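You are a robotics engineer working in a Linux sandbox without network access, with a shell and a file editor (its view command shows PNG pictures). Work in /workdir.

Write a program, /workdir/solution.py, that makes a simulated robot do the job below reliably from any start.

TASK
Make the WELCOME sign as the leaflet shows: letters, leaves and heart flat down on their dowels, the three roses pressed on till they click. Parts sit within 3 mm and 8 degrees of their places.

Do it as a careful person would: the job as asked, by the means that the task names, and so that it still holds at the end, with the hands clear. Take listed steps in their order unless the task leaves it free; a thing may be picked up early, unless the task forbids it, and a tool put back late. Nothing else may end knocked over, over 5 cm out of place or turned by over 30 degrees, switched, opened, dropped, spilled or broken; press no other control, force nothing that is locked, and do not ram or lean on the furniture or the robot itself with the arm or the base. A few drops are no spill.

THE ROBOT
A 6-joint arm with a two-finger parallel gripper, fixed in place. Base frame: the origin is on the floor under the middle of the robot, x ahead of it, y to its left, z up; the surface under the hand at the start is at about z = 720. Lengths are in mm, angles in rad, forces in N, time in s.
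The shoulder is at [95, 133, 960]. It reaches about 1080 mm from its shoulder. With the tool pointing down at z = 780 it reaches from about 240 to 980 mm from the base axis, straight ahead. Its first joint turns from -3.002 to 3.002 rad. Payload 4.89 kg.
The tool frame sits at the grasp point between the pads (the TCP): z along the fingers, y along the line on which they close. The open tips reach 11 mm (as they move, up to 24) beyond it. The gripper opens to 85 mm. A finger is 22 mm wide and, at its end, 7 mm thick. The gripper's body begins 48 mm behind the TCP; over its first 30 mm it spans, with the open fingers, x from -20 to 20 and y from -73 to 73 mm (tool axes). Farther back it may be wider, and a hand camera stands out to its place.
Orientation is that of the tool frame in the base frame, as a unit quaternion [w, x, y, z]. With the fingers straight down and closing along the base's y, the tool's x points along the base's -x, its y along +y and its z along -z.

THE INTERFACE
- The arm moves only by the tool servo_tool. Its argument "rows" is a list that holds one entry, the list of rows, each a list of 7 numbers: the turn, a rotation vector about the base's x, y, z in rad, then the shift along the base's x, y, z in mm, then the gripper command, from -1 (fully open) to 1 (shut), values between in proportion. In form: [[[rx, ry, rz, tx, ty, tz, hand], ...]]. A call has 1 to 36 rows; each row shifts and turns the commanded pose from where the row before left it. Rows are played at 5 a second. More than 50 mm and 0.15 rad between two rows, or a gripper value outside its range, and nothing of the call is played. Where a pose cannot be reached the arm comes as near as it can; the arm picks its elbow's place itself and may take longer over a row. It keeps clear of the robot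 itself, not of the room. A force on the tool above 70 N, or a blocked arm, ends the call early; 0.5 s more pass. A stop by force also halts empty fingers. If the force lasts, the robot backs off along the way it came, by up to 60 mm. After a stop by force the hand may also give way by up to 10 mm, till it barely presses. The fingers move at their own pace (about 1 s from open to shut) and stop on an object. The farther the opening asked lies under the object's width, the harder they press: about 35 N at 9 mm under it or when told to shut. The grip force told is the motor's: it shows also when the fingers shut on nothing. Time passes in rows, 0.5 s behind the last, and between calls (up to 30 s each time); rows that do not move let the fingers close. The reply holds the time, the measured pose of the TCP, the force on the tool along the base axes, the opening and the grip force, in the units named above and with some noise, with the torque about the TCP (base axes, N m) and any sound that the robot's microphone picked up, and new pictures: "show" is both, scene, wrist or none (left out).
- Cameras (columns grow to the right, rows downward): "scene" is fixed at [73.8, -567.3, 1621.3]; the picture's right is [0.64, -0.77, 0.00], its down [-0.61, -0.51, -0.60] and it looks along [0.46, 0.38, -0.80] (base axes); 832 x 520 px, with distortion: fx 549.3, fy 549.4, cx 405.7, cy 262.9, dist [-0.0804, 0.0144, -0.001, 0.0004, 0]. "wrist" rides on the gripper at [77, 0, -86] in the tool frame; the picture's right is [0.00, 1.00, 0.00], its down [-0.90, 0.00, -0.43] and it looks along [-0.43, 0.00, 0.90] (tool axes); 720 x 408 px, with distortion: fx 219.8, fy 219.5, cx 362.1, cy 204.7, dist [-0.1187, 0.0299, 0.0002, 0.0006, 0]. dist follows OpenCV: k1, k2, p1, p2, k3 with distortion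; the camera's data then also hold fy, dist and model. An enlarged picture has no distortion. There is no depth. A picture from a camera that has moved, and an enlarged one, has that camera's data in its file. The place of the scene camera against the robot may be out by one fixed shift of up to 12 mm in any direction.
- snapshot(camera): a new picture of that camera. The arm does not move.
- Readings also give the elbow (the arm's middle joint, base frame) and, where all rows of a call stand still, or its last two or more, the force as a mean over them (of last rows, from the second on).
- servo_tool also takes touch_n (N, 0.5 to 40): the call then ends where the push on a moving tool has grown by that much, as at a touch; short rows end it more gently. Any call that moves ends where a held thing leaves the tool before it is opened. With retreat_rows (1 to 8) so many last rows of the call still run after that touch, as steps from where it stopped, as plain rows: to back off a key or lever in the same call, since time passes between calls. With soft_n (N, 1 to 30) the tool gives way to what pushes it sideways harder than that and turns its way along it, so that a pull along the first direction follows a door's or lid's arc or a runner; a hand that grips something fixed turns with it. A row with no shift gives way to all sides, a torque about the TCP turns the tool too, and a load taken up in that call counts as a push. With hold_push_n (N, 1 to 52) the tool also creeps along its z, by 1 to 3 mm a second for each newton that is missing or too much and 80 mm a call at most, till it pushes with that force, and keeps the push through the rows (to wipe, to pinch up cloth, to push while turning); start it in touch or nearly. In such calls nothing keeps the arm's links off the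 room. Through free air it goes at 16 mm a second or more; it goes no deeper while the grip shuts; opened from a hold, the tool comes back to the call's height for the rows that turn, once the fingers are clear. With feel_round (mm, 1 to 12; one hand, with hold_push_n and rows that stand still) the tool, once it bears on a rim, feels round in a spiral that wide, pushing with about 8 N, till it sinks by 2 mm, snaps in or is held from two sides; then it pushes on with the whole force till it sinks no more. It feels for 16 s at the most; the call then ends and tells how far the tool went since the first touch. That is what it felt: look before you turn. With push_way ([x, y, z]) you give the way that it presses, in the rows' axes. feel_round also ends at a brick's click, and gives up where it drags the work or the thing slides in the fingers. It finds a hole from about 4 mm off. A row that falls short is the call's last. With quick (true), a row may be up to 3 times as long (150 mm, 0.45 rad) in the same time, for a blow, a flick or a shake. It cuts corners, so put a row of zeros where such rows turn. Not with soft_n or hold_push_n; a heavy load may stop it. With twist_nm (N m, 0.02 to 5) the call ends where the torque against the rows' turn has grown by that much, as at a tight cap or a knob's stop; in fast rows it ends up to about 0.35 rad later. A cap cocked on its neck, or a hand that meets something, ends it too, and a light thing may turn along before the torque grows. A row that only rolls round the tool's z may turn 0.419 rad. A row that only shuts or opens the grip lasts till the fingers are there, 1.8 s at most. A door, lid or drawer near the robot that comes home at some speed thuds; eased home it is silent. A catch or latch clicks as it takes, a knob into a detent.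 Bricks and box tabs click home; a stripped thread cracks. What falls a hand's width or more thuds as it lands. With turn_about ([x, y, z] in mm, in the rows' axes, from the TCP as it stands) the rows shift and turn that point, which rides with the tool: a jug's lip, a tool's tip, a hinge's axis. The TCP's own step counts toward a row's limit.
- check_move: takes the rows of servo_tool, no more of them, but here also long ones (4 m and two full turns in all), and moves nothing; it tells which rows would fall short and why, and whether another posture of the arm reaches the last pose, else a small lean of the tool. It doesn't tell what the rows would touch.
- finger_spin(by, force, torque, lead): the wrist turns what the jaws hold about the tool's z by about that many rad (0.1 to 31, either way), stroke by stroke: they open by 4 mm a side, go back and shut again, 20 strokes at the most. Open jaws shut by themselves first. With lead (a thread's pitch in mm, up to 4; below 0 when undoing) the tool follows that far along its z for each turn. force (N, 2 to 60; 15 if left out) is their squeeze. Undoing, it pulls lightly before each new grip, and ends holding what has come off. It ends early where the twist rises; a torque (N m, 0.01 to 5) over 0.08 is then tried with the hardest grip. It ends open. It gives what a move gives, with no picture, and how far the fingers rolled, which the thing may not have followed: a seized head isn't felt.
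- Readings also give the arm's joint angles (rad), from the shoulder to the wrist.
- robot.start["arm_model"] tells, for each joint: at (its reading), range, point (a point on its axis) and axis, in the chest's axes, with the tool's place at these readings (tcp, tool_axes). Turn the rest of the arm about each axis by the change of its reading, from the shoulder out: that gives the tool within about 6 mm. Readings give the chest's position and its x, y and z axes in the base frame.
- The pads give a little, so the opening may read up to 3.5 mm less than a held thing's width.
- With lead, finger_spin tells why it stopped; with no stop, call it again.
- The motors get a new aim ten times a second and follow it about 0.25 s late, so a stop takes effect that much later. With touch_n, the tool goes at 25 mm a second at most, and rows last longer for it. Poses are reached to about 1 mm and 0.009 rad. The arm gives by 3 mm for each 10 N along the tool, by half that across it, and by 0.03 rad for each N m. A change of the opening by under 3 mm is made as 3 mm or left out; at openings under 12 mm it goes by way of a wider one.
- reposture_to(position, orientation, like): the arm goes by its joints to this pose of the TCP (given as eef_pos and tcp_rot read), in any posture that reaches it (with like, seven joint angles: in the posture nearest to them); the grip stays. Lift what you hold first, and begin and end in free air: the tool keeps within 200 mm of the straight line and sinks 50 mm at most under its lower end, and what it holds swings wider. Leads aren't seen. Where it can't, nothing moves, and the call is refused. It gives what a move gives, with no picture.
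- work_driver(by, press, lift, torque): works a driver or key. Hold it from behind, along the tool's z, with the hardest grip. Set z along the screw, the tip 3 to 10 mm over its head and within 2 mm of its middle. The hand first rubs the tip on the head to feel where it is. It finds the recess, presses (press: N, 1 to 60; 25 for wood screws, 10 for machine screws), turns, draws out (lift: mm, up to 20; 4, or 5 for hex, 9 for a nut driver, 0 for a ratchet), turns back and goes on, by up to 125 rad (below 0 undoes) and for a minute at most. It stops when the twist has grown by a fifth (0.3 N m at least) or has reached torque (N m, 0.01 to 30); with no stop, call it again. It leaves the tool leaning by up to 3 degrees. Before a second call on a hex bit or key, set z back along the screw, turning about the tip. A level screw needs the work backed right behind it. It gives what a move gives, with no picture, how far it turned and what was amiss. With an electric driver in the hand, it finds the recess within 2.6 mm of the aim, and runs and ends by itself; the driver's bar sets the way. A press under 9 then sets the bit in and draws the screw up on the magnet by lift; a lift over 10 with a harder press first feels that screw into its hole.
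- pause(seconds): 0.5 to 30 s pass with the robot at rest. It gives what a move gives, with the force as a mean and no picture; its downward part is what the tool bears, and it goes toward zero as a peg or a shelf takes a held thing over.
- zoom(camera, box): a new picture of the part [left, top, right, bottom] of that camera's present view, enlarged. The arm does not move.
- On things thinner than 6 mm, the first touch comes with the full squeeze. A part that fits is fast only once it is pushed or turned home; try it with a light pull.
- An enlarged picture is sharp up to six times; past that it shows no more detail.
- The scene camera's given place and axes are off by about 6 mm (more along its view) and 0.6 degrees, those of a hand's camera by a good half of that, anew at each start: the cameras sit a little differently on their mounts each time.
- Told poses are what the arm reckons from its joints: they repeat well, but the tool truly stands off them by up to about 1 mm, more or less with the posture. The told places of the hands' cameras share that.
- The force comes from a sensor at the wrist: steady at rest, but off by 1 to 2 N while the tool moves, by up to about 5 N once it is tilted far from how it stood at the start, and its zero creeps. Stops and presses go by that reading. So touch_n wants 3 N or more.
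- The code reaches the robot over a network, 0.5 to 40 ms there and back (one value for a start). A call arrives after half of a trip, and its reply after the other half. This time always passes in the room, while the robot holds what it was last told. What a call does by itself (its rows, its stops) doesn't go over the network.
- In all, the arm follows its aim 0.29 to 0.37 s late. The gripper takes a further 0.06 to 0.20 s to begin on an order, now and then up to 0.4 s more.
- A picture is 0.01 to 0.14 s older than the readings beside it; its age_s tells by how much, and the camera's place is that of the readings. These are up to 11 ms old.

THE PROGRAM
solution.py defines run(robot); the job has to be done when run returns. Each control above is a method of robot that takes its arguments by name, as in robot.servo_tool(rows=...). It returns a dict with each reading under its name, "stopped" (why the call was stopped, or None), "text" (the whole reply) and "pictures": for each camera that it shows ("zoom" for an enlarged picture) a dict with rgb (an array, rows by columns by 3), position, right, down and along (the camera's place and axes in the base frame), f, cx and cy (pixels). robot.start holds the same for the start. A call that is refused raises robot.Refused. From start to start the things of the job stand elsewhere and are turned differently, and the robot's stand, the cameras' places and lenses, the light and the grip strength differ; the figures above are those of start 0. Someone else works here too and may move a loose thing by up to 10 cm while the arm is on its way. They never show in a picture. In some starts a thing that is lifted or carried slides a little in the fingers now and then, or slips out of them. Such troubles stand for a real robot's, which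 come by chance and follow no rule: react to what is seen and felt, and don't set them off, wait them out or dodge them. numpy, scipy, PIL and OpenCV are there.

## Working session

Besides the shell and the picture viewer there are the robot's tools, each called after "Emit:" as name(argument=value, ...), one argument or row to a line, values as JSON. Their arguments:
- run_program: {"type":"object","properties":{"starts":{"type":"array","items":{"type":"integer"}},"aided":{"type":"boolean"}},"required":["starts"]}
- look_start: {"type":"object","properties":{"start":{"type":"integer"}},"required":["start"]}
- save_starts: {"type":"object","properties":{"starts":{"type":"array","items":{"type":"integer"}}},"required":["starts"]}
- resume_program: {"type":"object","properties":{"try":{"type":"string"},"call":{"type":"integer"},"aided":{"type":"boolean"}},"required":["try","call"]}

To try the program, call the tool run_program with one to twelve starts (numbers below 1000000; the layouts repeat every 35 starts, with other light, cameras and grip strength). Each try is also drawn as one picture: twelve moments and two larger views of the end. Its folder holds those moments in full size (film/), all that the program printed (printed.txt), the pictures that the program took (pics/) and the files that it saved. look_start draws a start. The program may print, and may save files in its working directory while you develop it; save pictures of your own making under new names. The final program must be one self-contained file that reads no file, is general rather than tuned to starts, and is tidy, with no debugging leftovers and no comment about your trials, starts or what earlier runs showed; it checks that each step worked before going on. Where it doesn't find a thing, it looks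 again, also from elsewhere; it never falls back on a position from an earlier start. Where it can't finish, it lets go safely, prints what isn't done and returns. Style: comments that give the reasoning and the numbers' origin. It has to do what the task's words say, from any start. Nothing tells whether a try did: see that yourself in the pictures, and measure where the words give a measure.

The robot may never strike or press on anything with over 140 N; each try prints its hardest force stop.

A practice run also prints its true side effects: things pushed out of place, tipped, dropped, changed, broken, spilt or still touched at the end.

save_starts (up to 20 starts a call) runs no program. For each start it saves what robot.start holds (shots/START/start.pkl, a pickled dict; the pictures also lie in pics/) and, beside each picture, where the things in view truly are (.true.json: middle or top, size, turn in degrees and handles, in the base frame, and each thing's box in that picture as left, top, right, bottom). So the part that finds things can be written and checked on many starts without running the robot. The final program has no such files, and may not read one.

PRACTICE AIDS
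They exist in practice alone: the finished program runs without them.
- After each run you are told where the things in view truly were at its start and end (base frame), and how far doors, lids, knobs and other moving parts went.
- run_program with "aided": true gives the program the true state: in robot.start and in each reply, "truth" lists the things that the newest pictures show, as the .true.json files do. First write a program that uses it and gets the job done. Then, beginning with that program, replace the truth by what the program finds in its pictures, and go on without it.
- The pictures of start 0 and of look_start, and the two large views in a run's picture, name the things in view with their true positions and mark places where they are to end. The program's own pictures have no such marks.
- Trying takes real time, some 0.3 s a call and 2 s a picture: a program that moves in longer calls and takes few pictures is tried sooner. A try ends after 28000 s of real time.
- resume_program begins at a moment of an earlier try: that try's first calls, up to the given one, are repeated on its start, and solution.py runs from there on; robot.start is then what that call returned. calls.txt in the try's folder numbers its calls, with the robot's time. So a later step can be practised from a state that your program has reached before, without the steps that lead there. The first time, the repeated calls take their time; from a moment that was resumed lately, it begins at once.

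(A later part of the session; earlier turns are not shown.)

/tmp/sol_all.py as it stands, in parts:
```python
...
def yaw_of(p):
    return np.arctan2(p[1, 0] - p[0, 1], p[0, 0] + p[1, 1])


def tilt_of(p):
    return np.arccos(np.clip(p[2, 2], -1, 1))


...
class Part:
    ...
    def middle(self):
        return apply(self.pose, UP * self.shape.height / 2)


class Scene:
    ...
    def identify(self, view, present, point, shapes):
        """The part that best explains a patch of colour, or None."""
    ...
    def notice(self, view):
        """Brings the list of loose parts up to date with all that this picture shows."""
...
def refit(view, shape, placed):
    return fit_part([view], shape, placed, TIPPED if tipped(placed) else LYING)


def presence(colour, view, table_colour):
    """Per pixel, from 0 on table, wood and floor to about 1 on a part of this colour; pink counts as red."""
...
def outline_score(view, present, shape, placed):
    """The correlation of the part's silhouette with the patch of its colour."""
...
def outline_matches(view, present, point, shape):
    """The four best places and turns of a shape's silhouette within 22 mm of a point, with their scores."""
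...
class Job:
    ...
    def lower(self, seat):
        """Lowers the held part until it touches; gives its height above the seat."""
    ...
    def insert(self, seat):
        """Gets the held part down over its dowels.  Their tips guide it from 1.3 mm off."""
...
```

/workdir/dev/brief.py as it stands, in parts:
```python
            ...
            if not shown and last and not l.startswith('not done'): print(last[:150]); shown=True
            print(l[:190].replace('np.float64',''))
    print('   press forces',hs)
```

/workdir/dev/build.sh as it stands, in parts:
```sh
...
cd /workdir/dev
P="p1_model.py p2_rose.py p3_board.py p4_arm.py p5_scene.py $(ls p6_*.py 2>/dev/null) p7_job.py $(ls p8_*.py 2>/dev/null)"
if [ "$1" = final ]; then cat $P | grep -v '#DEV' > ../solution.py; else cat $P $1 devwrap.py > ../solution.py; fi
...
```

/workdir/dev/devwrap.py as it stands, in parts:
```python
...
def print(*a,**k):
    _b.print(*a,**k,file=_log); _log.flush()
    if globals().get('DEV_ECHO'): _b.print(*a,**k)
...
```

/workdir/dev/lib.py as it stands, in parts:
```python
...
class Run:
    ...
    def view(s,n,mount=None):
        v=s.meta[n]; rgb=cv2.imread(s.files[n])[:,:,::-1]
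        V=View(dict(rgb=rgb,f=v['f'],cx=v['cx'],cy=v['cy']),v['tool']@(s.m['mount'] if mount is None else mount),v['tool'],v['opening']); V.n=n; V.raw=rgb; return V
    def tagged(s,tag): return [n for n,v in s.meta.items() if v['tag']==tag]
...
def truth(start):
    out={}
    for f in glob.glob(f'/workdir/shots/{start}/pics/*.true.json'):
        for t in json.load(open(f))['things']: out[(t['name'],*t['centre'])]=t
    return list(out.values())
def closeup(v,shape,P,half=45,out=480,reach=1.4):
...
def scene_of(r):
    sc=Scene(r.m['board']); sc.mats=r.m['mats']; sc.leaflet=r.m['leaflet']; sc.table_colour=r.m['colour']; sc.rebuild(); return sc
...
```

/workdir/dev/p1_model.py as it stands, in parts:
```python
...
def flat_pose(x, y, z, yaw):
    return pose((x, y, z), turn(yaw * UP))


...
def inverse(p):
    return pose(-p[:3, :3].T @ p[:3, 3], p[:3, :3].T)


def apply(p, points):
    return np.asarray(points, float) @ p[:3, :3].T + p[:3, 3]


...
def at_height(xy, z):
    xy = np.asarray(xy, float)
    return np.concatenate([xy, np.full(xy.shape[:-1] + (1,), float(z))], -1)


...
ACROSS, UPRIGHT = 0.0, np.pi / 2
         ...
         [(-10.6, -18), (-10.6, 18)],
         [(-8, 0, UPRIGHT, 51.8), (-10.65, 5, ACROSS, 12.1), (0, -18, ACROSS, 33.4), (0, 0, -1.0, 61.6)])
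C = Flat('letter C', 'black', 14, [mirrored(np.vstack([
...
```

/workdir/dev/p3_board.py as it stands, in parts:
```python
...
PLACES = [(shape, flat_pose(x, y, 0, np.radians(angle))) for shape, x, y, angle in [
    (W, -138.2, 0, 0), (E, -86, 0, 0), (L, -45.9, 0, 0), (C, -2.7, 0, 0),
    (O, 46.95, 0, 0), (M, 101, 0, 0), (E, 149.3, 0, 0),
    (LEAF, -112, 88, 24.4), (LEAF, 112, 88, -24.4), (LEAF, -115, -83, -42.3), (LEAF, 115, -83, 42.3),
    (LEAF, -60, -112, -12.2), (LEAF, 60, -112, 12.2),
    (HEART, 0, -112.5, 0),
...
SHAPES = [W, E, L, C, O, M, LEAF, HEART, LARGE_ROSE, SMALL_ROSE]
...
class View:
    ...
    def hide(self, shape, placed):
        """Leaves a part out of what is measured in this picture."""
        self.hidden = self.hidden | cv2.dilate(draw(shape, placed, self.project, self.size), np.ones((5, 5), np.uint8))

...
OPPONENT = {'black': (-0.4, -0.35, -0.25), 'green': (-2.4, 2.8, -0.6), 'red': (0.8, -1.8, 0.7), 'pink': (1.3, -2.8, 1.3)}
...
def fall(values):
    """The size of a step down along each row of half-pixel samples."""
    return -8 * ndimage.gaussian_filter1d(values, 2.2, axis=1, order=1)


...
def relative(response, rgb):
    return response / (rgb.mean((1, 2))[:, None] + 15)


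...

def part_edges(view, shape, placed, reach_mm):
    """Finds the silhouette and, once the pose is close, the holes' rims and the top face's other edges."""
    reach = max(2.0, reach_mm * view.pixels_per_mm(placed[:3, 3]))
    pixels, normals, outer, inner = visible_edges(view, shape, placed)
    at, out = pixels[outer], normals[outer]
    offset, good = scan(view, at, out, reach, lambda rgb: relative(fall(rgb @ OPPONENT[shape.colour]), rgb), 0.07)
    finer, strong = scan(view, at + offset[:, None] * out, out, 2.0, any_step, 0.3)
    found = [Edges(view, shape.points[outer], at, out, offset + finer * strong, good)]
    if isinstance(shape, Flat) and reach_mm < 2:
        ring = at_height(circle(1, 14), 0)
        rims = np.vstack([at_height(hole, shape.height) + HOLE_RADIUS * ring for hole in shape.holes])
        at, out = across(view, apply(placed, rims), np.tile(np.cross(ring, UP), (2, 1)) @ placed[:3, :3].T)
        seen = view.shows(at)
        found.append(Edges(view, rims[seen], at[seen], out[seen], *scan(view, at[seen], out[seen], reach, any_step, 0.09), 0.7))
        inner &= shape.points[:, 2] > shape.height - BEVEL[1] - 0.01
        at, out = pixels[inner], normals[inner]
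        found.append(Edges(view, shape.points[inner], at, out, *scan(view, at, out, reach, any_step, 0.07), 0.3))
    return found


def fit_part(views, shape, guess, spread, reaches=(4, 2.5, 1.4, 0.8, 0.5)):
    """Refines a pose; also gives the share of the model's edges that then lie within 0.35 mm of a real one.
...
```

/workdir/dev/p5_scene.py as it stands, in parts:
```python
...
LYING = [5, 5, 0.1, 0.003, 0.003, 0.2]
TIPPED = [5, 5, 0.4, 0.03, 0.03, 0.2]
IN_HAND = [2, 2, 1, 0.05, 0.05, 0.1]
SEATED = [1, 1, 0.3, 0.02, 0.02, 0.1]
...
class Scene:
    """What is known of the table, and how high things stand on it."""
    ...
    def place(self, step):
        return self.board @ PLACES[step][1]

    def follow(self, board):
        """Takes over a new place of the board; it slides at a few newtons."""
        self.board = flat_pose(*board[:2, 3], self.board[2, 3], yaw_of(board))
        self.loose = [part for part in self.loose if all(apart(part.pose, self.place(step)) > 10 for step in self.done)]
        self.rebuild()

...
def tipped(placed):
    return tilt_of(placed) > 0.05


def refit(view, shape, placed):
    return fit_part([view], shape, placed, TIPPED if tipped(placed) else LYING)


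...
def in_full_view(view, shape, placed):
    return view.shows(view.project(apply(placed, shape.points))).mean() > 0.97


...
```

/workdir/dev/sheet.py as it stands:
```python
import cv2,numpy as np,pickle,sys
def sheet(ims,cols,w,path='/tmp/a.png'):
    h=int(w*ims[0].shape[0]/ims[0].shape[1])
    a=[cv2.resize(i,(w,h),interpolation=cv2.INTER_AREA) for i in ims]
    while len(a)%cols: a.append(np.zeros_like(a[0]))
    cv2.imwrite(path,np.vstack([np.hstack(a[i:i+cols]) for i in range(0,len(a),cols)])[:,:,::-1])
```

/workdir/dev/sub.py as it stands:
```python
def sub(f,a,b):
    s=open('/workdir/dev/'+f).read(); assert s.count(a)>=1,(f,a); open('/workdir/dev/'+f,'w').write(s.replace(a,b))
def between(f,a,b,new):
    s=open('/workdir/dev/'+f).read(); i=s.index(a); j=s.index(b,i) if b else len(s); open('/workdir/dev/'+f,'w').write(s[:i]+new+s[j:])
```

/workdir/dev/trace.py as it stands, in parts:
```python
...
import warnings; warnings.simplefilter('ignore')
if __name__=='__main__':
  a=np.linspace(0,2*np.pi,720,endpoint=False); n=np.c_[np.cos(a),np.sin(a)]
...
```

```bash
cd /workdir/dev; cat p8_work.py
```

```text
    def look_round(self, point, yaw=None, wide=False):
        """Notes the parts about a point."""
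        point = at_height(point[:2], self.scene.table)
        self.travel(self.vantage(point, 330, yaw))
        if wide:
            self.wide.append(self.arm.look())
            self.scene.read_table(self.wide)
        self.scene.notice(self.arm.look(point, 1.9))

    def survey(self):
        """One picture covers 300 x 550 mm; three on each side of the board take in the loose parts."""
        for offset in ((170, -370), (10, -370), (-150, -370), (-150, 350), (10, 350), (170, 350)):
            self.look_round(self.scene.board[:2, 3] + offset, 0, wide=offset[0] < 100)
        print('survey', len(self.scene.loose), [(p.shape.name[-4:], round(p.share, 2)) for p in self.scene.loose if p.share < .8], 'mats', len(self.scene.mats), 'leaflet', self.scene.leaflet is not None) #DEV

    def search(self, shape, near):
        """Goes over the whole table, from a point outwards, until a part of this shape turns up."""
        spots = self.scene.board[:2, 3] + grid([-150, 10, 170, 290], [-560, -300, 0, 300])
        spots = [near, near] + sorted(spots, key=lambda spot: np.linalg.norm(spot - near[:2]))
        for first, (k, spot) in itertools.product((0, 1), enumerate(spots)):
            if any(part.shape is shape for part in self.scene.loose):
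                return
            with contextlib.suppress(Trouble):
                self.look_round(spot, (-0.8, 1.6)[(first + k) % 2])
        raise Missing(f'no {shape.name} is to be seen')

    def sight_board(self, point):
        """The board as seen from here, so with the same error of the arm as the part in the fingers."""
        arm, scene = self.arm, self.scene
        view = arm.look(point, 1.3)
        if self.held:
            view.hide(self.held.shape, view.tool @ self.held.pose)
        for step in scene.done:
            view.hide(PLACES[step][0], scene.place(step))
        edges = functools.partial(board_edges, covered=list(scene.done))
        board, shares = fit_face([view], edges, scene.board, [3, 3, 0.3, 0.002, 0.002, 0.02], (8, 4, 2.4, 1.2, 0.8))
        d = inverse(scene.board) @ board #DEV
        print('| board n%d' % view.n, np.round(shares, 2), d[:3, 3].round(1), np.degrees(turn_vector(d[:3, :3])).round(1)) #DEV
        DEV['notes'].append(('board', view.n, board, set(scene.done))) #DEV
        if min(shares[:2]) < 0.4:       # of the rim and of the stripe
            return None
        scene.follow(board)
        return board

    def refind_board(self):
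        """Someone may have moved it."""
        scene = self.scene
        self.carry(self.vantage(scene.board[:3, 3], 380))
        board = self.match_board(scene.board[:2, 3], scene.board[2, 3], yaw_of(scene.board) + np.arange(-0.8, 0.8, 0.08))
        if board is not None:
            scene.follow(board)
        if self.sight_board(scene.board[:3, 3]) is None:
            raise Trouble('the board cannot be made out')

    # ---- taking a part

    def risk(self, tool, out, maps, openings):
        """What speaks against working here, after coming in against the direction `out`."""
        if not (self.arm.reaches(tool) and self.arm.reaches(moved(tool, HOVER * out))):
            return np.inf
        points = np.vstack([hand_points(opening) for opening in openings])
        tight, roomy = np.max([self.crowding(moved(tool, back * out), maps, points, 0.8) for back in (0, 8, 20, HOVER)], 0)
        lean = np.linalg.norm(lean_and_yaw(tool)[0])
        return 8 * (tight > 0) + 2 * tight + min(1.5, 0.3 * roomy) + lean + 20 * max(0, lean - 0.65)

    def best_fit(self, step, held, width, maps):
        """Of the turns that suit the place, the one with the least risk: that risk, and the turn."""
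        shape, place = PLACES[step][0], self.scene.place(step)
        turns = shape.turns if isinstance(shape, Flat) else np.arange(12) * np.pi / 6
        return min((self.risk(place @ flat_pose(0, 0, 0, angle) @ held, UP, maps, (width, width + 7)), angle)
                   for angle in turns)

    def plan(self, part, step):
        """The safest hold and its cost; one that does not also suit the board costs a second grasp."""
        maps, placing_maps, best = self.scene.obstacles(part), self.scene.obstacles(part, step), (np.inf, None)
        for hold in holds_for(part.shape):
            if hold.cost >= best[0]:
                break
            tool = part.pose @ hold.taking
            cost = hold.cost + self.risk(tool, -tool[:3, 2], maps, (hold.width, hold.opening))
            cost += 3 * sum(np.allclose(hold.taking, other.taking, atol=0.3) for other in part.tried)
            if cost < best[0]:
                cost += min(REGRASP, self.best_fit(step, hold.held, hold.width, placing_maps)[0])
                if cost < best[0]:
                    best = cost, hold
        return best

    def hold_for(self, part, step):
        cost, hold = self.plan(part, step)
        DEV['plan'] = cost #DEV
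        if hold is None:
            raise Trouble(f'the {part.shape.name} lies out of reach')
        return hold

    def find(self, step):
        """The part that is best taken for this step, seen afresh from close by: it may have been moved."""
        scene, shape = self.scene, PLACES[step][0]
        near = self.arm.tool[:3, 3]
        for _ in range(4):
            self.search(shape, near)
            part = min((part for part in scene.loose if part.shape is shape),
                       key=lambda part: (not scene.on_board(part), self.plan(part, step)[0] + len(part.tried)))
            near, hold = part.middle, self.plan(part, step)[1]
            self.travel(self.vantage(near, 210, hold and lean_and_yaw(part.pose @ hold.taking)[1]))
            scene.loose.remove(part)
            view = self.arm.look(near, 2.2)
            scene.notice(view)
            for other in scene.loose:
                if other.shape is shape and np.linalg.norm(other.middle - near) < 15:
                    other.tried = part.tried
                    return other
            print('   not there any more:', shape.name, view.n, near) #DEV
        raise Trouble(f'the {shape.name} keeps out of sight')

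    def take(self, part, step):
        """Grips the part and lifts it."""
        arm, hold = self.arm, self.hold_for(part, step)
        part.tried.append(hold)
        tool = part.pose @ hold.taking
        out = -tool[:3, 2]
        self.travel(moved(tool, HOVER * out))
        arm.set_opening(hold.opening)
        # Seen with the hand turned as for the grasp, the arm's own error drops out.
        view = arm.look(part.middle, 3.5)
        placed, share = refit(view, part.shape, part.pose)
        print('%-10s n%d at' % (part.shape.name, view.n), placed[:3, 3].round(), 'tilt %.0f plan %.1f hold %.1f lean %.0f w %.0f share %.2f/%.2f shift %.1f' % (np.degrees(tilt_of(placed)), DEV['plan'], hold.cost, np.degrees(np.linalg.norm(lean_and_yaw(tool)[0])), hold.width, part.share, share, apart(placed, part.pose)), end=' ') #DEV
        DEV['notes'].append(('take', view.n, part.shape.name, placed)) #DEV
        if share < 0.5:
            raise Trouble(f'the {part.shape.name} is no longer where it was')
        part.pose, tool = placed, placed @ hold.taking
        held = hold.held
        if arm.feel(tool, 6, 5, via=moved(tool, 22 * out)):
            # The rim of a mat may stop a finger and still leave wall enough.  The tips reach farther as they shut.
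            arm.move(moved(arm.tool, out * (0.3 + tip_reach(hold.width) - tip_reach(hold.opening))))
            short = (arm.tool - tool)[:3, 3] @ placed[:3, :3]
            print('short', short, end=' ') #DEV
            if hold.depth - short[2] < 2.2:
                arm.move(moved(arm.tool, HOVER * out))
                raise Trouble('the fingers met something')
            held = moved(held, short)
        arm.set_opening(hold.width - 10)        # 9 mm under the width gives the full squeeze
        print('grip %.1f f %.0f' % (arm.opening - hold.width, arm.reply['grasp_force']), arm.force) #DEV
        if abs(arm.opening - hold.width) > 5:
            arm.set_opening(max(hold.opening, arm.opening + 5))
            arm.move(moved(arm.tool, HOVER * out))
            raise Trouble('the fingers closed on something else')
        self.scene.loose.remove(part)
        self.held, self.gripped = Part(part.shape, inverse(held), part.tried), arm.opening
        free = moved(arm.tool, 10 * part.pose[:3, 2])       # off any dowel that it may have fallen on
        arm.move(free, moved(free, 30 * unit(out + UP)), step=15)

    def carry(self, goal):
        self.travel(goal, *([apply(self.held.pose, self.held.shape.points[::4])] if self.held else []))

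    def measure_held(self):
        """Finds how the part sits in the fingers; it may have slid or turned there."""
        arm, part = self.arm, self.held
        view = arm.look(apply(arm.tool, part.middle), 3.2)
        middle, best = pose(part.middle), (0.0, None)
        for x, z, pitch in sorted(grid([0, -6, 6], [0, -5, 5], [0, -0.3, 0.3, -0.6, 0.6]), key=lambda v: abs(v) @ [1, 1, 20]):
            guess = middle @ nudge([x, 0, z, 0, pitch, 0]) @ inverse(middle) @ part.pose
            placed, share = fit_part([view], part.shape, view.tool @ guess, IN_HAND)
            if share > best[0]:
                best = share, inverse(view.tool) @ placed
            if best[0] > 0.7:
                break
        d = inverse(part.pose) @ best[1] if best[0] else np.eye(4) #DEV
        print('     held n%d share %.2f d' % (view.n, best[0]), d[:3, 3].round(1), np.degrees(turn_vector(d[:3, :3])).round(1), end=' ') #DEV
        DEV['notes'].append(('held', view.n, part.shape.name, best[1], part.pose)) #DEV
        if best[0] < 0.45:
            raise Trouble(f'the {part.shape.name} cannot be made out in the fingers')
        before, part.pose = part.middle, best[1]
        # One picture tells the distance to 1.5 mm only.  Short of a clear slide, the grasp knows it better.
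        sunk = (before - part.middle) @ part.pose[:3, 2]
        if abs(sunk) < 2.3:
            self.correct_depth(0.7 * sunk)

    def correct_depth(self, rise):
        """Shifts the held part's pose along the line of sight, which leaves its picture the same."""
        part = self.held
        ray = part.middle - self.arm.mount[:3, 3]
        part.pose = moved(part.pose, ray * rise / (ray @ part.pose[:3, 2]))

    def let_go(self):
        """Takes the push off first, or the arm would spring down as the fingers open."""
        arm = self.arm
        if arm.force[2] > 5:
            arm.move(moved(arm.tool, UP * arm.force[2] * GIVE))
        self.held = None
        arm.set_opening(arm.opening + 9)
        arm.move(moved(arm.tool, HOVER * UP), step=15)
        arm.set_opening(FULL_OPENING)

    def set_aside(self):
        """Lays the held part on a free spot of a mat, turned so that it is easy to take again."""
        arm, scene, part = self.arm, self.scene, self.held
        maps, options = scene.obstacles(), []
        for mat in scene.mats:
            for spot in apply(mat, at_height(grid(np.arange(-100, 101, 20), np.arange(-70, 71, 20)), 0)):
                room = min([np.linalg.norm(other.middle[:2] - spot[:2]) for other in scene.loose] + [90])
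                options.append((np.linalg.norm(spot[:2] - arm.tool[:2, 3]) / 40 + (90 - room) / 2.5, *spot))
        best = (np.inf, None)
        for cost, *spot in sorted(options)[:12]:
            for yaw in yaw_of(scene.board) + np.arange(8) * np.pi / 4:
                tool = flat_pose(*spot, yaw) @ inverse(part.pose)
                risk = cost + self.risk(tool, UP, maps, (arm.opening + 9,))
                if risk < best[0]:
                    best = risk, tool
        tool = best[1]
        print('     set aside', tool[:3, 3].round(), best[0]) #DEV
        self.carry(moved(tool, HOVER * UP))
        arm.feel(moved(tool, -12 * UP), 4, 3)
        scene.loose.append(Part(part.shape, arm.tool @ part.pose, part.tried))
        self.let_go()

    # ---- putting it on the board

    def stage(self, place):
        """The tool pose, near a place, that shows the held part against the bare strip beside the letters."""
        tool = self.scene.board @ moved(place, HOVER * UP) @ inverse(self.held.pose)
        eye, middle = (tool @ self.arm.mount)[:3, 3], apply(tool, self.held.middle)
        behind = eye + (middle - eye) * (self.scene.board[2, 3] - eye[2]) / (middle - eye)[2]
        goal = moved(tool, apply(self.scene.board, [0.9 * place[0, 3], 66 if place[1, 3] > 10 else -66, 0]) - behind)
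        return goal if self.arm.reaches(goal) else tool

    def lower(self, seat):
        """Lowers the held part until it touches; gives its height above the seat."""
        arm, tool = self.arm, seat @ inverse(self.held.pose)
        start = max(DOWEL_HEIGHT + 4, arm.tool[2, 3] - tool[2, 3] + 3)
        arm.move(moved(arm.tool, 3 * UP), moved(tool, start * UP), step=30)
        if not arm.feel(moved(tool, (DOWEL_HEIGHT + 4) * UP), 5, 5):
            arm.feel(moved(tool, -3.5 * UP), 5, 1.5)
            if arm.tool[2, 3] - tool[2, 3] > DOWEL_HEIGHT / 2:      # it may only be sticking on a tip's slope
                print('     first h %.1f' % (arm.tool[2, 3] - tool[2, 3])) #DEV
                arm.feel(moved(tool, -2 * UP), 12, 1.5)
        print('     lower n%d h %.1f' % (DEV['n'], arm.tool[2, 3] - tool[2, 3]), (arm.tool - tool)[:2, 3].round(2), arm.force, arm.reply['moment'], arm.clicks) #DEV
        return arm.tool[2, 3] - tool[2, 3]

    def insert(self, seat):
        """Gets the held part down over its dowels.  Their tips guide it from 1.3 mm off."""
        arm, down = self.arm, DOWEL_HEIGHT / 2
        height = self.lower(seat)
        if abs(height - DOWEL_HEIGHT) < 4:
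            # It stands on the tips, which tells how low it truly hangs, and so where it is.
            self.correct_depth(DOWEL_HEIGHT - height)
            height = self.lower(seat)
        if abs(height - DOWEL_HEIGHT) < 4:
            top = arm.tool[2, 3]
            arm.play([np.zeros(6)] * 10, hold_push_n=10, feel_round=3, push_way=[0, 0, -1])
            height += arm.tool[2, 3] - top
            print('     felt h %.1f' % height, arm.reply.get('the tool went since the first touch'), arm.force) #DEV
        return height < down

    def put_on(self, step):
        """Puts the held part on its dowels and lets go; tells whether the hold allowed that."""
        arm, scene, part = self.arm, self.scene, self.held
        for _ in range(4):
            risk, angle = self.best_fit(step, inverse(part.pose), arm.opening, scene.obstacles(filling=step))
            if risk > REGRASP:
                print('     risk', risk) #DEV
                return False
            place = PLACES[step][1] @ flat_pose(0, 0, 0, angle)
            self.carry(self.stage(place))
            self.measure_held()
            board = self.sight_board(scene.place(step)[:3, 3])
            if board is None:
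                self.refind_board()
                continue
            tool = board @ place @ inverse(part.pose)
            if self.risk(tool, UP, scene.obstacles(filling=step), (arm.opening, arm.opening + 7)) > REGRASP:
                print('     risk after measuring') #DEV
                continue
            if self.insert(board @ place):
                self.let_go()
                return True
            arm.move(moved(arm.tool, HOVER * UP), step=15)
        return False

    def sits(self, step, view):
        """Whether this picture shows the part at its place, flat on the board."""
        scene, shape, view = self.scene, PLACES[step][0], copy.copy(view)
        for other in scene.done - {step}:
            view.hide(PLACES[other][0], scene.place(other))
        turns = (0,) if isinstance(shape, Flat) else (0, 0.3, 0.6)
        placed, share = max((fit_part([view], shape, scene.place(step) @ flat_pose(0, 0, 0, angle), SEATED) for angle in turns),
                            key=lambda fit: fit[1])
        off = inverse(scene.place(step)) @ placed #DEV
        print('     sits %d n%d share %.2f' % (step, view.n, share), off[:3, 3].round(1), np.degrees(turn_vector(off[:3, :3])).round(1)) #DEV
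        return share > 0.5 and scene.seats(step, placed)

    def press(self, step):
        """Presses on a rose's middle with the shut fingers, 4 N harder each time, until it clicks."""
        arm, scene = self.arm, self.scene
        top = apply(scene.place(step), UP * (PLACES[step][0].height + tip_reach(0)))
        maps, yaw = scene.obstacles(), lean_and_yaw(arm.tool)[1]
        tools = [hand_pose(top, yaw + swing) for swing in sorted(np.arange(-6, 6) * np.pi / 6, key=abs)]
        tool = min(tools, key=lambda tool: self.risk(moved(tool, 10 * UP), UP, maps, (0,)))
        self.travel(moved(tool, 35 * UP))
        arm.set_opening(0)
        clicks = arm.clicks
        arm.feel(moved(tool, -5 * UP), 4, 2.5)
        while arm.clicks <= clicks and arm.force[2] < 46 and arm.tool[2, 3] > tool[2, 3] - 5:
            print('       press h %.1f' % (arm.tool[2, 3] - tool[2, 3]), arm.force, arm.reply['moment']) #DEV
            arm.move(moved(arm.tool, -4 * GIVE * UP))
        print('     pressed h %.1f' % (arm.tool[2, 3] - tool[2, 3]), arm.force, arm.clicks) #DEV
        arm.move(moved(arm.tool, UP * (HOVER + arm.force[2] * GIVE)), step=15)
        arm.set_opening(FULL_OPENING)

    def roses(self):
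        return [step for step in sorted(self.scene.done, reverse=True) if isinstance(PLACES[step][0], Rose)]

    def fasten_roses(self):
        """Presses the roses on the board, the newest first, until each has given its click."""
        for step in self.roses():
            if self.arm.clicks < len(self.roses()):
                self.press(step)

    # ---- the whole job

    def recover(self):
        """After trouble: empty fingers, clear of everything, and a look for what may have fallen."""
        arm = self.arm
        for _ in range(3):
            with contextlib.suppress(Trouble):
                arm.play([np.zeros(6)] * 5)
                spot, fallen = arm.tool[:3, 3], self.held and arm.opening < self.gripped - 4
                print('   recover at', spot, 'opening', arm.opening, self.gripped, 'fallen', bool(fallen)) #DEV
                arm.move(moved(arm.tool, 30 * UP), step=15)
                if self.held and not fallen:
                    return self.set_aside()
                self.held = None
                arm.set_opening(FULL_OPENING)
                return self.look_round(spot) if fallen else None

    def attempt(self, step):
        """One go at a step; tells whether the part is then seen at its place."""
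        arm, scene = self.arm, self.scene
        part = self.find(step)
        if scene.seats(step, part.pose):
            scene.loose.remove(part)
            return True
        self.take(part, step)
        if not self.put_on(step):
            self.set_aside()
            return False
        if self.sits(step, arm.look(apply(scene.place(step), UP * part.shape.height / 2), 3.2)):
            return True
        self.refind_board()
        self.look_round(scene.place(step)[:3, 3])
        return False

    def do_step(self, step):
        for _ in range(8):
            try:
                if step in self.scene.done or self.attempt(step):
                    self.scene.done.add(step)
                    return self.fasten_roses()
            except Missing as trouble:
                return print(trouble)
            except Trouble as trouble:
                print(f'{PLACES[step][0].name}: {trouble}')
                self.recover()

    def inspect(self):
        """Looks the sign over from above, and forgets the steps that do not hold."""
        scene, unseen = self.scene, set(self.scene.done)
        self.refind_board()
        while unseen:
            step = min(unseen)
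            point = scene.place(step)[:3, 3]
            self.travel(self.vantage(point, 240))
            view = self.arm.look(point, 2)
            good = {k for k in unseen if in_full_view(view, PLACES[k][0], scene.place(k)) and self.sits(k, view)}
            if step not in good:
                scene.done.remove(step)
                scene.notice(view)
            unseen -= good | {step}

    def work(self):
        self.calibrate(self.spot_board())
        self.survey()
        for _ in range(3):
            for step in range(len(PLACES)):
                if step not in DEV.get('steps', [step]): continue #DEV
                self.do_step(step)
            self.inspect()
            if len(self.scene.done) == len(PLACES):
                return
            if len(self.scene.done) >= len(DEV.get('steps', PLACES)): return #DEV


def run(robot):
    job = Job(robot)
    DEV['job'] = job #DEV
    job.work()
    print('not done', [PLACES[k][0].name for k in range(17) if k not in job.scene.done], job.arm.clicks)
```

```bash
cd /workdir/dev; cat t16.py; cat lib.py; cat t7.py; ls ../runs | tail -20
```

```text
# convergence of refit from jittered starts, on the find views
from lib import *
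import lib
G=lib.__dict__
cases=[]
for d in sorted(glob.glob('/workdir/runs/010_*')):
    r=Run(os.path.basename(d))
    for nt in r.m['notes']:
        if nt[0]=='take' and sys.argv[1] in nt[2]:
            sh=[s for s in SHAPES if s.name==nt[2]][0]
            for n in [k for k in r.tagged('find') if nt[1]-13<k<nt[1]]:
                v=r.view(n)
                if in_full_view(v,sh,nt[3]) and np.linalg.norm(v.project(nt[3][:3,3])-v.size/2)<80: cases.append((r.start,n,v,sh,nt[3]))
print(len(cases))
old=G['part_edges']; src=open('/tmp/sol_all.py').read(); a=src.index('def part_edges'); code=src[a:src.index('def fit_part')]
def sharp(values,k): return fall(values)+k*8*ndimage.gaussian_filter1d(values,7,axis=1,order=1,mode='nearest')
G['sharp']=sharp
mix='relative(sharp(rgb @ OPPONENT[shape.colour],1), rgb).clip(0)*%s+%s*relative(np.linalg.norm(sharp(rgb,1),axis=2),rgb), 0.06)'
for name,rep,reaches in (('old',None,(4,2.5,1.4,.8,.5)),('mix',mix%(.7,.2),(4,2.5,1.4,.8,.5)),('mix6',mix%(.7,.2),(6,4,2.5,1.4,.8,.5)),('mix.3/6',mix%(.6,.3),(6,4,2.5,1.4,.8,.5))):
    G['fit_part'].__defaults__=(reaches,)
    exec(code if rep is None else code.replace('relative(fall(rgb @ OPPONENT[shape.colour]), rgb), 0.07)',rep),G)
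    rng=np.random.default_rng(0); sh0=[];conv=[];wrong=[]
    for s,n,v,sh,P in cases:
        P0,s0=refit(v,sh,P); sh0.append(s0); ok=0
        for k in range(4):
            Q,s1=refit(v,sh,P0@flat_pose(*(3*unit(rng.normal(size=2))),0,rng.choice([-.13,.13])))
            ok+=apart(Q,P0)<1 and s1>s0-.1
        conv.append(ok); wrong.append(refit(v,sh,P0@flat_pose(0,0,0,np.pi/2 if sh.name[-1] in 'Of' else np.pi))[1])
    print(name,'share mean %.3f'%np.mean(sh0),np.sort(sh0)[:6],'conv',np.bincount(conv),'wrong',np.sort(wrong)[-4:],np.mean(wrong).round(2))
import pickle,sys,glob,json,os
src=''.join(open(f).read() for f in sorted(glob.glob('/workdir/dev/p[1-8]_*.py')))
open('/tmp/sol_all.py','w').write(src)
exec(compile(src,'/tmp/sol_all.py','exec'))
np.set_printoptions(precision=2,suppress=True,linewidth=160)
from sheet import sheet
class Run:
    def __init__(s,pat):
        s.dir=sorted(glob.glob('/workdir/runs/'+pat))[-1]; s.m=pickle.load(open(s.dir+'/meta.pkl','rb')); s.start=int(s.dir.split('start')[-1].split('_')[0])
        s.meta={v['n']:v for v in s.m['views']}; fs=sorted(glob.glob(s.dir+'/pics/*_zoom.png'),key=lambda f:int(os.path.basename(f).split('_')[0])); s.files=dict(zip(list(s.meta)[::-1],fs[::-1]))
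    def view(s,n,mount=None):
        v=s.meta[n]; rgb=cv2.imread(s.files[n])[:,:,::-1]
        V=View(dict(rgb=rgb,f=v['f'],cx=v['cx'],cy=v['cy']),v['tool']@(s.m['mount'] if mount is None else mount),v['tool'],v['opening']); V.n=n; V.raw=rgb; return V
    def tagged(s,tag): return [n for n,v in s.meta.items() if v['tag']==tag]
def overlay(v,shape=None,P=None,z=1,im=None):
    if im is None:
        im=cv2.resize(((v.rgb/255)**.7*255).astype(np.uint8),None,fx=z,fy=z)
        im[cv2.resize(v.hidden,None,fx=z,fy=z)>0,2]=120
    if shape is not None:
        pts,px,n=silhouette(v,shape,P)
        dots(im,px,(0,255,255),z)
    return im
def dots(im,px,col,z=1,r=14):
    for p in px:
        if abs(p).max()<5000: cv2.circle(im,tuple(np.int32(((p+.5)*z-.5)*16)),r,col,-1,cv2.LINE_AA,4)
def truth(start):
    out={}
    for f in glob.glob(f'/workdir/shots/{start}/pics/*.true.json'):
        for t in json.load(open(f))['things']: out[(t['name'],*t['centre'])]=t
    return list(out.values())
def closeup(v,shape,P,half=45,out=480,reach=1.4):
    c=v.project(apply(P,UP*shape.height/2)); h=half*v.pixels_per_mm(P[:3,3]); z=out/2/h
    A=np.array([[z,0,out/2-z*c[0]],[0,z,out/2-z*c[1]]])
    im=cv2.warpAffine(((v.raw/255.)**.75*255).astype(np.uint8),A,(out,out),flags=cv2.INTER_CUBIC)
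    im[cv2.warpAffine(v.hidden,A,(out,out))>0,2]=110
    T=lambda p:p*z+A[:,2]
    dots(im,T(silhouette(v,shape,P)[1]),(0,255,255),1,16)
    for e in part_edges(v,shape,P,reach): dots(im,T(e.pixels),(255,0,0),1,20)
    return im

def silhouette(v,shape,P):
    px,n,o,i=visible_edges(v,shape,P); return shape.points[o],px[o],n[o]
def scene_of(r):
    sc=Scene(r.m['board']); sc.mats=r.m['mats']; sc.leaflet=r.m['leaflet']; sc.table_colour=r.m['colour']; sc.rebuild(); return sc
def verbose(sc):
    _id=sc.identify
    def ident(view,present,point,shapes):
        print('identify at',point,shapes[0].colour)
        guesses = sorted((g for shape in shapes for g in outline_matches(view, present, point, shape)),key=lambda g:-g[0])
        for score,shape,g in guesses[:5]:
            for st in sc.resting_poses(view,shape,g,False):
                P,share=refit(view,shape,st)
                print('   ',shape.name,round(score,2),st[:3,3],np.degrees(tilt_of(st)).round(),round(share,2),outline_score(view,present,shape,P))
        return _id(view,present,point,shapes)
    sc.identify=ident
def show(sc): return [(p.shape.name,p.pose[:3,3].round(1),round(np.degrees(tilt_of(p.pose))),round(float(p.share),2),round(float(p.merit),2)) for p in sc.loose]
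from lib import *
import time
ims=[]
for d in sorted(glob.glob('/workdir/runs/'+sys.argv[1]+'_*')):
    r=Run(os.path.basename(d)); t0=time.time()
    wide=[r.view(n) for n,v in r.meta.items() if v['f']<260 and v['tag']!='spot_board'][:9]
    sc=Scene(r.m['board']); sc.read_table(wide)
    vs=[r.view(n) for n,v in r.meta.items() if v['f']>260 and v['tag'] in('run','survey')][:4]
    for v in vs: sc.notice(v)
    T=truth(r.start); out=[]
    for p in sc.loose:
        t=min(T,key=lambda t:np.hypot(*(np.array(t['centre'][:2])-p.middle[:2])))
        d=p.middle-t['centre']; ok=t['name'].lower().endswith(p.shape.name.lower())
        dy=(np.degrees(yaw_of(p.pose))-t['yaw']+180/len(p.shape.turns))%(360/len(p.shape.turns))-180/len(p.shape.turns)
        if p.shape.name=='small rose' and not ok and np.hypot(*d[:2])>20: out.append(f"sr({p.share:.2f},{p.merit:.2f},tilt {np.degrees(tilt_of(p.pose)):.0f})"); continue
        bad=not ok or abs(d).max()>2.2 or (abs(dy)>4 and isinstance(p.shape,Flat)) or abs(np.degrees(tilt_of(p.pose))-t['tilt'])>4
        if bad or p.share<.8: out.append(f"{'BAD ' if bad else ''}{p.shape.name}{'' if ok else '!='+t['name']} {p.share:.2f} {p.merit:.2f}"+(f" d{d.round(1)} yaw{dy:.0f} tilt {np.degrees(tilt_of(p.pose)):.0f}/{t['tilt']}" if bad else ''))
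    print(r.start,len(sc.loose),'%.0fs'%(time.time()-t0),'missing',[(t['name'],t['centre'],t['tilt']) for t in T if 'board' not in t['name'] and 'leaflet' not in t['name'] and all(np.hypot(*(np.array(t['centre'][:2])-p.middle[:2]))>10 for p in sc.loose)],'; '.join(out))
002_start0
003_start0
004_start0
005_start0
006_start1
006_start11
006_start2
006_start3
006_start5
006_start8
007_start0
008_start0
009_start0
009_start1
010_start1
010_start2
010_start3
010_start4
010_start5
010_start6
```

```bash
cd /workdir/dev; mkdir -p bak/v010src; cp p*.py bak/v010src/; cat > /tmp/e1.py <<'EOF'
import sys; sys.path.insert(0,'/workdir/dev')
from sub import *
sub('p3_board.py','''def part_edges(view, shape, placed, reach_mm):''','''def outline_step(colour, rgb):
    """Answers to a step from this colour to any other.  The broad slope is taken off, and with it a shadow's soft edge."""
    crisp = fall(rgb) + 8 * ndimage.gaussian_filter1d(rgb, 7, axis=1, order=1, mode='nearest')
    return relative(0.6 * (crisp @ OPPONENT[colour]).clip(0) + 0.3 * np.linalg.norm(crisp, axis=2), rgb)


def part_edges(view, shape, placed, reach_mm):''')
sub('p3_board.py','''lambda rgb: relative(fall(rgb @ OPPONENT[shape.colour]), rgb), 0.07)''','''functools.partial(outline_step, shape.colour), 0.06)''')
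sub('p5_scene.py','''    return fit_part([view], shape, placed, TIPPED if tipped(placed) else LYING)''','''    return fit_part([view], shape, placed, TIPPED if tipped(placed) else LYING, (6, 4, 2.5, 1.4, 0.8, 0.5))''')
sub('p1_model.py','[(-8, 0, UPRIGHT, 51.8), (-10.65','[(-5.5, 0, UPRIGHT, 51.8), (-10.65')
EOF
python3 /tmp/e1.py; cat > t17.py <<'EOF'
# regression: in-hand fits and seat checks (present / absent) with the present code
from lib import *
from multiprocessing import Pool
def one(d):
    r=Run(os.path.basename(d)); out=[]
    held=[];pres=[];absent=[]
    for nt in r.m['notes']:
        if nt[0]=='held' and nt[3] is not None:
            sh=[s for s in SHAPES if s.name==nt[2]][0]; v=r.view(nt[1])
            P,s=fit_part([v],sh,v.tool@nt[4],IN_HAND); Q=inverse(v.tool)@P
            hs=np.linalg.norm((apply(Q,at_height(sh.holes,0))-apply(nt[3],at_height(sh.holes,0)))[:,:2],axis=1).max()
            held.append((round(s,2),round(hs,2),nt[2],nt[1]))
    boards=[nt for nt in r.m['notes'] if nt[0]=='board']
    for n in r.tagged('attempt'):
        b=[nt for nt in boards if nt[1]<n][-1]; sc=Scene(r.m['board']); sc.done=set(b[3]); sc.follow(b[2]); v=r.view(n)
        step=min(set(range(17))-sc.done)
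        for k in range(step,17):
            sh=PLACES[k][0]
            if not in_full_view(v,sh,sc.place(k)): continue
            import copy; w=copy.copy(v)
            for o in (sc.done|{step})-{k}: w.hide(PLACES[o][0],sc.place(o))
            s=max(fit_part([w],sh,sc.place(k)@flat_pose(0,0,0,a),SEATED)[1] for a in ((0,) if isinstance(sh,Flat) else (0,.3,.6)))
            (pres if k==step else absent).append((round(s,2),k,n))
    return r.start,sorted(held)[:3],sorted(held,key=lambda h:-h[1])[:3],np.median([h[1] for h in held]),sorted(pres)[:3],sorted(absent)[-4:]
if __name__=='__main__':
    for o in Pool(6).map(one,sorted(glob.glob('/workdir/runs/'+sys.argv[1]+'_*'))):
        print(str(o).replace('np.float64','').replace('(0','0'))
EOF
nproc; time python3 t17.py 010
```

```text
2
(1, [(0.75), 0.02), 'leaf', 224), (0.82), 0.0), 'leaf', 260), (0.83), 0.01), 'letter E', 63)], [((1.0), 0.04), 'small rose', 367), (0.75), 0.02), 'leaf', 224), (0.88), 0.02), 'leaf', 279)], 0.0), [(0.82), 12, 287), (0.85), 11, 268), (0.86), 1, 71)], [(0.25), 2, 71), (0.26), 3, 89)])
(2, [(0.78), 0.0), 'leaf', 274), (0.79), 0.0), 'letter L', 95), (0.8), 0.0), 'letter E', 184)], [(0.83), 0.01), 'letter E', 77), (0.98), 0.01), 'letter M', 166), (0.99), 0.01), 'small rose', 352)], 0.0), [(0.89), 1, 85), (0.92), 2, 120), (0.92), 7, 210)], [(0.28), 2, 85)])
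(3, [(0.73), 0.01), 'leaf', 244), (0.81), 0.0), 'letter L', 97), (0.82), 0.35), 'letter E', 63)], [(0.9), (2.03), 'small rose', 389), (0.82), 0.35), 'letter E', 63), (0.9), 0.02), 'letter M', 171)], 0.0), [(0.85), 1, 71), (0.89), 11, 288), (0.9), 3, 142)], [0.0, 15, 342), (0.23), 2, 71), (0.33), 3, 121)])
(4, [(0.83), 0.0), 'letter L', 83), (0.84), 0.06), 'letter E', 63), (0.88), 0.0), 'heart', 300)], [(0.84), 0.06), 'letter E', 63), (0.99), 0.03), 'small rose', 372), (0.93), 0.01), 'leaf', 179)], 0.0), [(0.88), 2, 91), (0.88), 7, 187), (0.9), 6, 169)], [0.0, 15, 326), (0.19), 6, 151), (0.27), 2, 73), (0.3), 3, 91)])
(5, [(0.85), 0.04), 'letter E', 153), (0.86), 0.0), 'letter M', 135), (0.86), 0.01), 'letter E', 63)], [(0.85), 0.04), 'letter E', 153), (0.97), 0.04), 'small rose', 342), (0.86), 0.01), 'letter E', 63)], 0.0), [(0.8), 3, 107), (0.88), 4, 125), (0.88), 6, 161)], [(0.22), 2, 71), (0.22), 6, 143), (0.32), 3, 89)])
(6, [(0.84), 0.0), 'heart', 283), (0.86), 0.0), 'leaf', 247), (0.9), 0.01), 'letter E', 64)], [(0.9), 0.01), 'letter E', 64), (0.93), 0.01), 'letter C', 100), ((1.0), 0.01), 'small rose', 327)], 0.0), [(0.87), 12, 273), (0.89), 7, 181), (0.89), 8, 200)], [(0.28), 2, 72), (0.3), 3, 90)])
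real	0m11.054s
user	0m20.706s
sys	0m0.447s
```

```bash
cd /workdir/dev; cat > t18.py <<'EOF'
from lib import *
import time
from multiprocessing import Pool
def one(d):
    r=Run(os.path.basename(d)); t0=time.time()
    sc=scene_of(r)
    vs=[r.view(n) for n,v in r.meta.items() if v['f']>260 and v['tag']=='look_round'][:6]
    for v in vs: sc.notice(v)
    T=truth(r.start); out=[]
    for p in sc.loose:
        t=min(T,key=lambda t:np.hypot(*(np.array(t['centre'][:2])-p.middle[:2])))
        d=p.middle-t['centre']; ok=t['name'].lower().endswith(p.shape.name.lower())
        dy=(np.degrees(yaw_of(p.pose))-t['yaw']+180/len(p.shape.turns))%(360/len(p.shape.turns))-180/len(p.shape.turns)
        if p.shape.name=='small rose' and not ok and np.hypot(*d[:2])>20: out.append(f"sr({p.share:.2f},{p.merit:.2f},tilt {np.degrees(tilt_of(p.pose)):.0f})"); continue
        bad=not ok or abs(d).max()>2.2 or (abs(dy)>4 and isinstance(p.shape,Flat)) or abs(np.degrees(tilt_of(p.pose))-t['tilt'])>4
        if bad or p.share<.8: out.append(f"{'BAD ' if bad else ''}{p.shape.name}{'' if ok else '!='+t['name']} {p.share:.2f} {p.merit:.2f}"+(f" d{d.round(1)} yaw{dy:.0f} tilt {np.degrees(tilt_of(p.pose)):.0f}/{t['tilt']}" if bad else ''))
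    return (r.start,len(sc.loose),'%.0fs'%(time.time()-t0),'missing',[(t['name'],t['centre'],t['tilt']) for t in T if 'board' not in t['name'] and 'leaflet' not in t['name'] and all(np.hypot(*(np.array(t['centre'][:2])-p.middle[:2]))>10 for p in sc.loose)],'; '.join(out))
if __name__=='__main__':
    for o in Pool(2).map(one,sorted(sum([glob.glob('/workdir/runs/'+a+'_*') for a in sys.argv[1:]],[]))): print(*o)
EOF
time python3 t18.py 010 009; ls ../shots
```

```text
0 17 29s missing [] sr(0.77,1.13,tilt 18); sr(0.94,1.38,tilt 0)
1 17 32s missing [] sr(0.77,1.18,tilt 25); sr(0.86,1.29,tilt 0); BAD letter L!=wooden letter e 0.82 1.09 d[ 0.2  0.1 -0.2] yaw1 tilt 0/0
1 17 33s missing [] sr(0.74,1.13,tilt 19); sr(0.84,1.27,tilt 0); BAD letter L!=wooden letter e 0.79 1.06 d[ 0.  -0.1 -0.3] yaw1 tilt 0/0
2 17 29s missing [] sr(0.89,1.31,tilt 25); sr(0.94,1.39,tilt 0)
3 17 42s missing [] sr(0.97,1.42,tilt 0); sr(0.94,1.39,tilt 0)
4 17 32s missing [] sr(0.96,1.42,tilt 0); sr(0.96,1.38,tilt 0)
5 17 36s missing [] sr(0.98,1.41,tilt 0); sr(0.98,1.43,tilt 0)
6 17 42s missing [] sr(0.86,1.31,tilt 0); sr(0.94,1.38,tilt 0)
0
1
10
11
12
13
14
15
16
17
18
19
2
3
4
5
6
7
8
9
real	2m26.148s
user	4m33.764s
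sys	0m0.399s
```

```bash
cd /workdir/dev; cat > /tmp/t.py <<'EOF'
import sys; sys.path.insert(0,'/workdir/dev')
from lib import *
r=Run('010_start1'); sc=scene_of(r)
T=[t for t in truth(1) if 'letter e' in t['name']]; print(T)
vs=[r.view(n) for n,v in r.meta.items() if v['f']>260 and v['tag']=='look_round'][:6]
ims=[]
for v in vs:
    for t in T:
        P=flat_pose(t['centre'][0],t['centre'][1],t['centre'][2]-7,np.radians(t['yaw']))
        if in_full_view(v,E,P):
            Q,s=refit(v,E,P); pr=presence('black',v,sc.table_colour)
            print(v.n,t['centre'],s,outline_score(v,pr,E,Q))
            g=sorted((g for shape in SHAPES[:6] for g in outline_matches(v,pr,P[:3,3],shape)),key=lambda g:-g[0])
            print([(round(a,2),b.name[-1],round(np.degrees(yaw_of(c)))) for a,b,c in g[:16]])
            p=sc.identify(v,pr,P[:3,3],SHAPES[:6]); print(p and (p.shape.name,p.share,p.merit))
            ims.append(closeup(v,E,Q))
sheet(ims,3,480)
EOF
python3 /tmp/t.py
```

```text
[{'name': 'wooden letter e', 'centre': [580.0, 90.0, 736.0], 'size': [35.0, 52.0, 14.0], 'yaw': 14.0, 'tilt': 0, 'foot_top_z': [729.0, 743.0], 'box': [286, 174, 310, 196]}, {'name': 'wooden letter e', 'centre': [887.0, 63.0, 727.0], 'size': [35.0, 52.0, 14.0], 'yaw': -125.0, 'tilt': 0, 'foot_top_z': [720.0, 734.0], 'box': [397, 147, 417, 161]}]
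30 [580.0, 90.0, 736.0] 0.9807073954983923 0.7508766
[(0.44, 'E', 15), (0.37, 'E', -165), (0.36, 'L', 15), (0.31, 'M', 105), (0.31, 'L', -165), (0.3, 'M', -75), (0.28, 'W', -90), (0.28, 'W', 120), (0.26, 'C', 15), (0.25, 'L', -75), (0.24, 'C', -165), (0.23, 'O', 15), (0.21, 'L', 105), (0.21, 'W', -150), (0.21, 'W', 0), (0.17, 'E', -75)]
('letter E', np.float64(0.9871794871794872), np.float64(1.362969308327406))
35 [887.0, 63.0, 727.0] 0.944954128440367 0.7972414
[(0.53, 'E', -120), (0.44, 'E', 60), (0.41, 'L', -120), (0.41, 'W', 150), (0.41, 'M', -30), (0.39, 'M', 150), (0.38, 'W', -45), (0.34, 'L', 60), (0.32, 'C', -120), (0.32, 'W', -15), (0.31, 'C', 60), (0.31, 'O', 60), (0.29, 'L', 15), (0.28, 'W', -135), (0.27, 'L', -165), (0.23, 'E', 150)]
('letter E', np.float64(0.9512195121951219), np.float64(1.3500027489371416))
```

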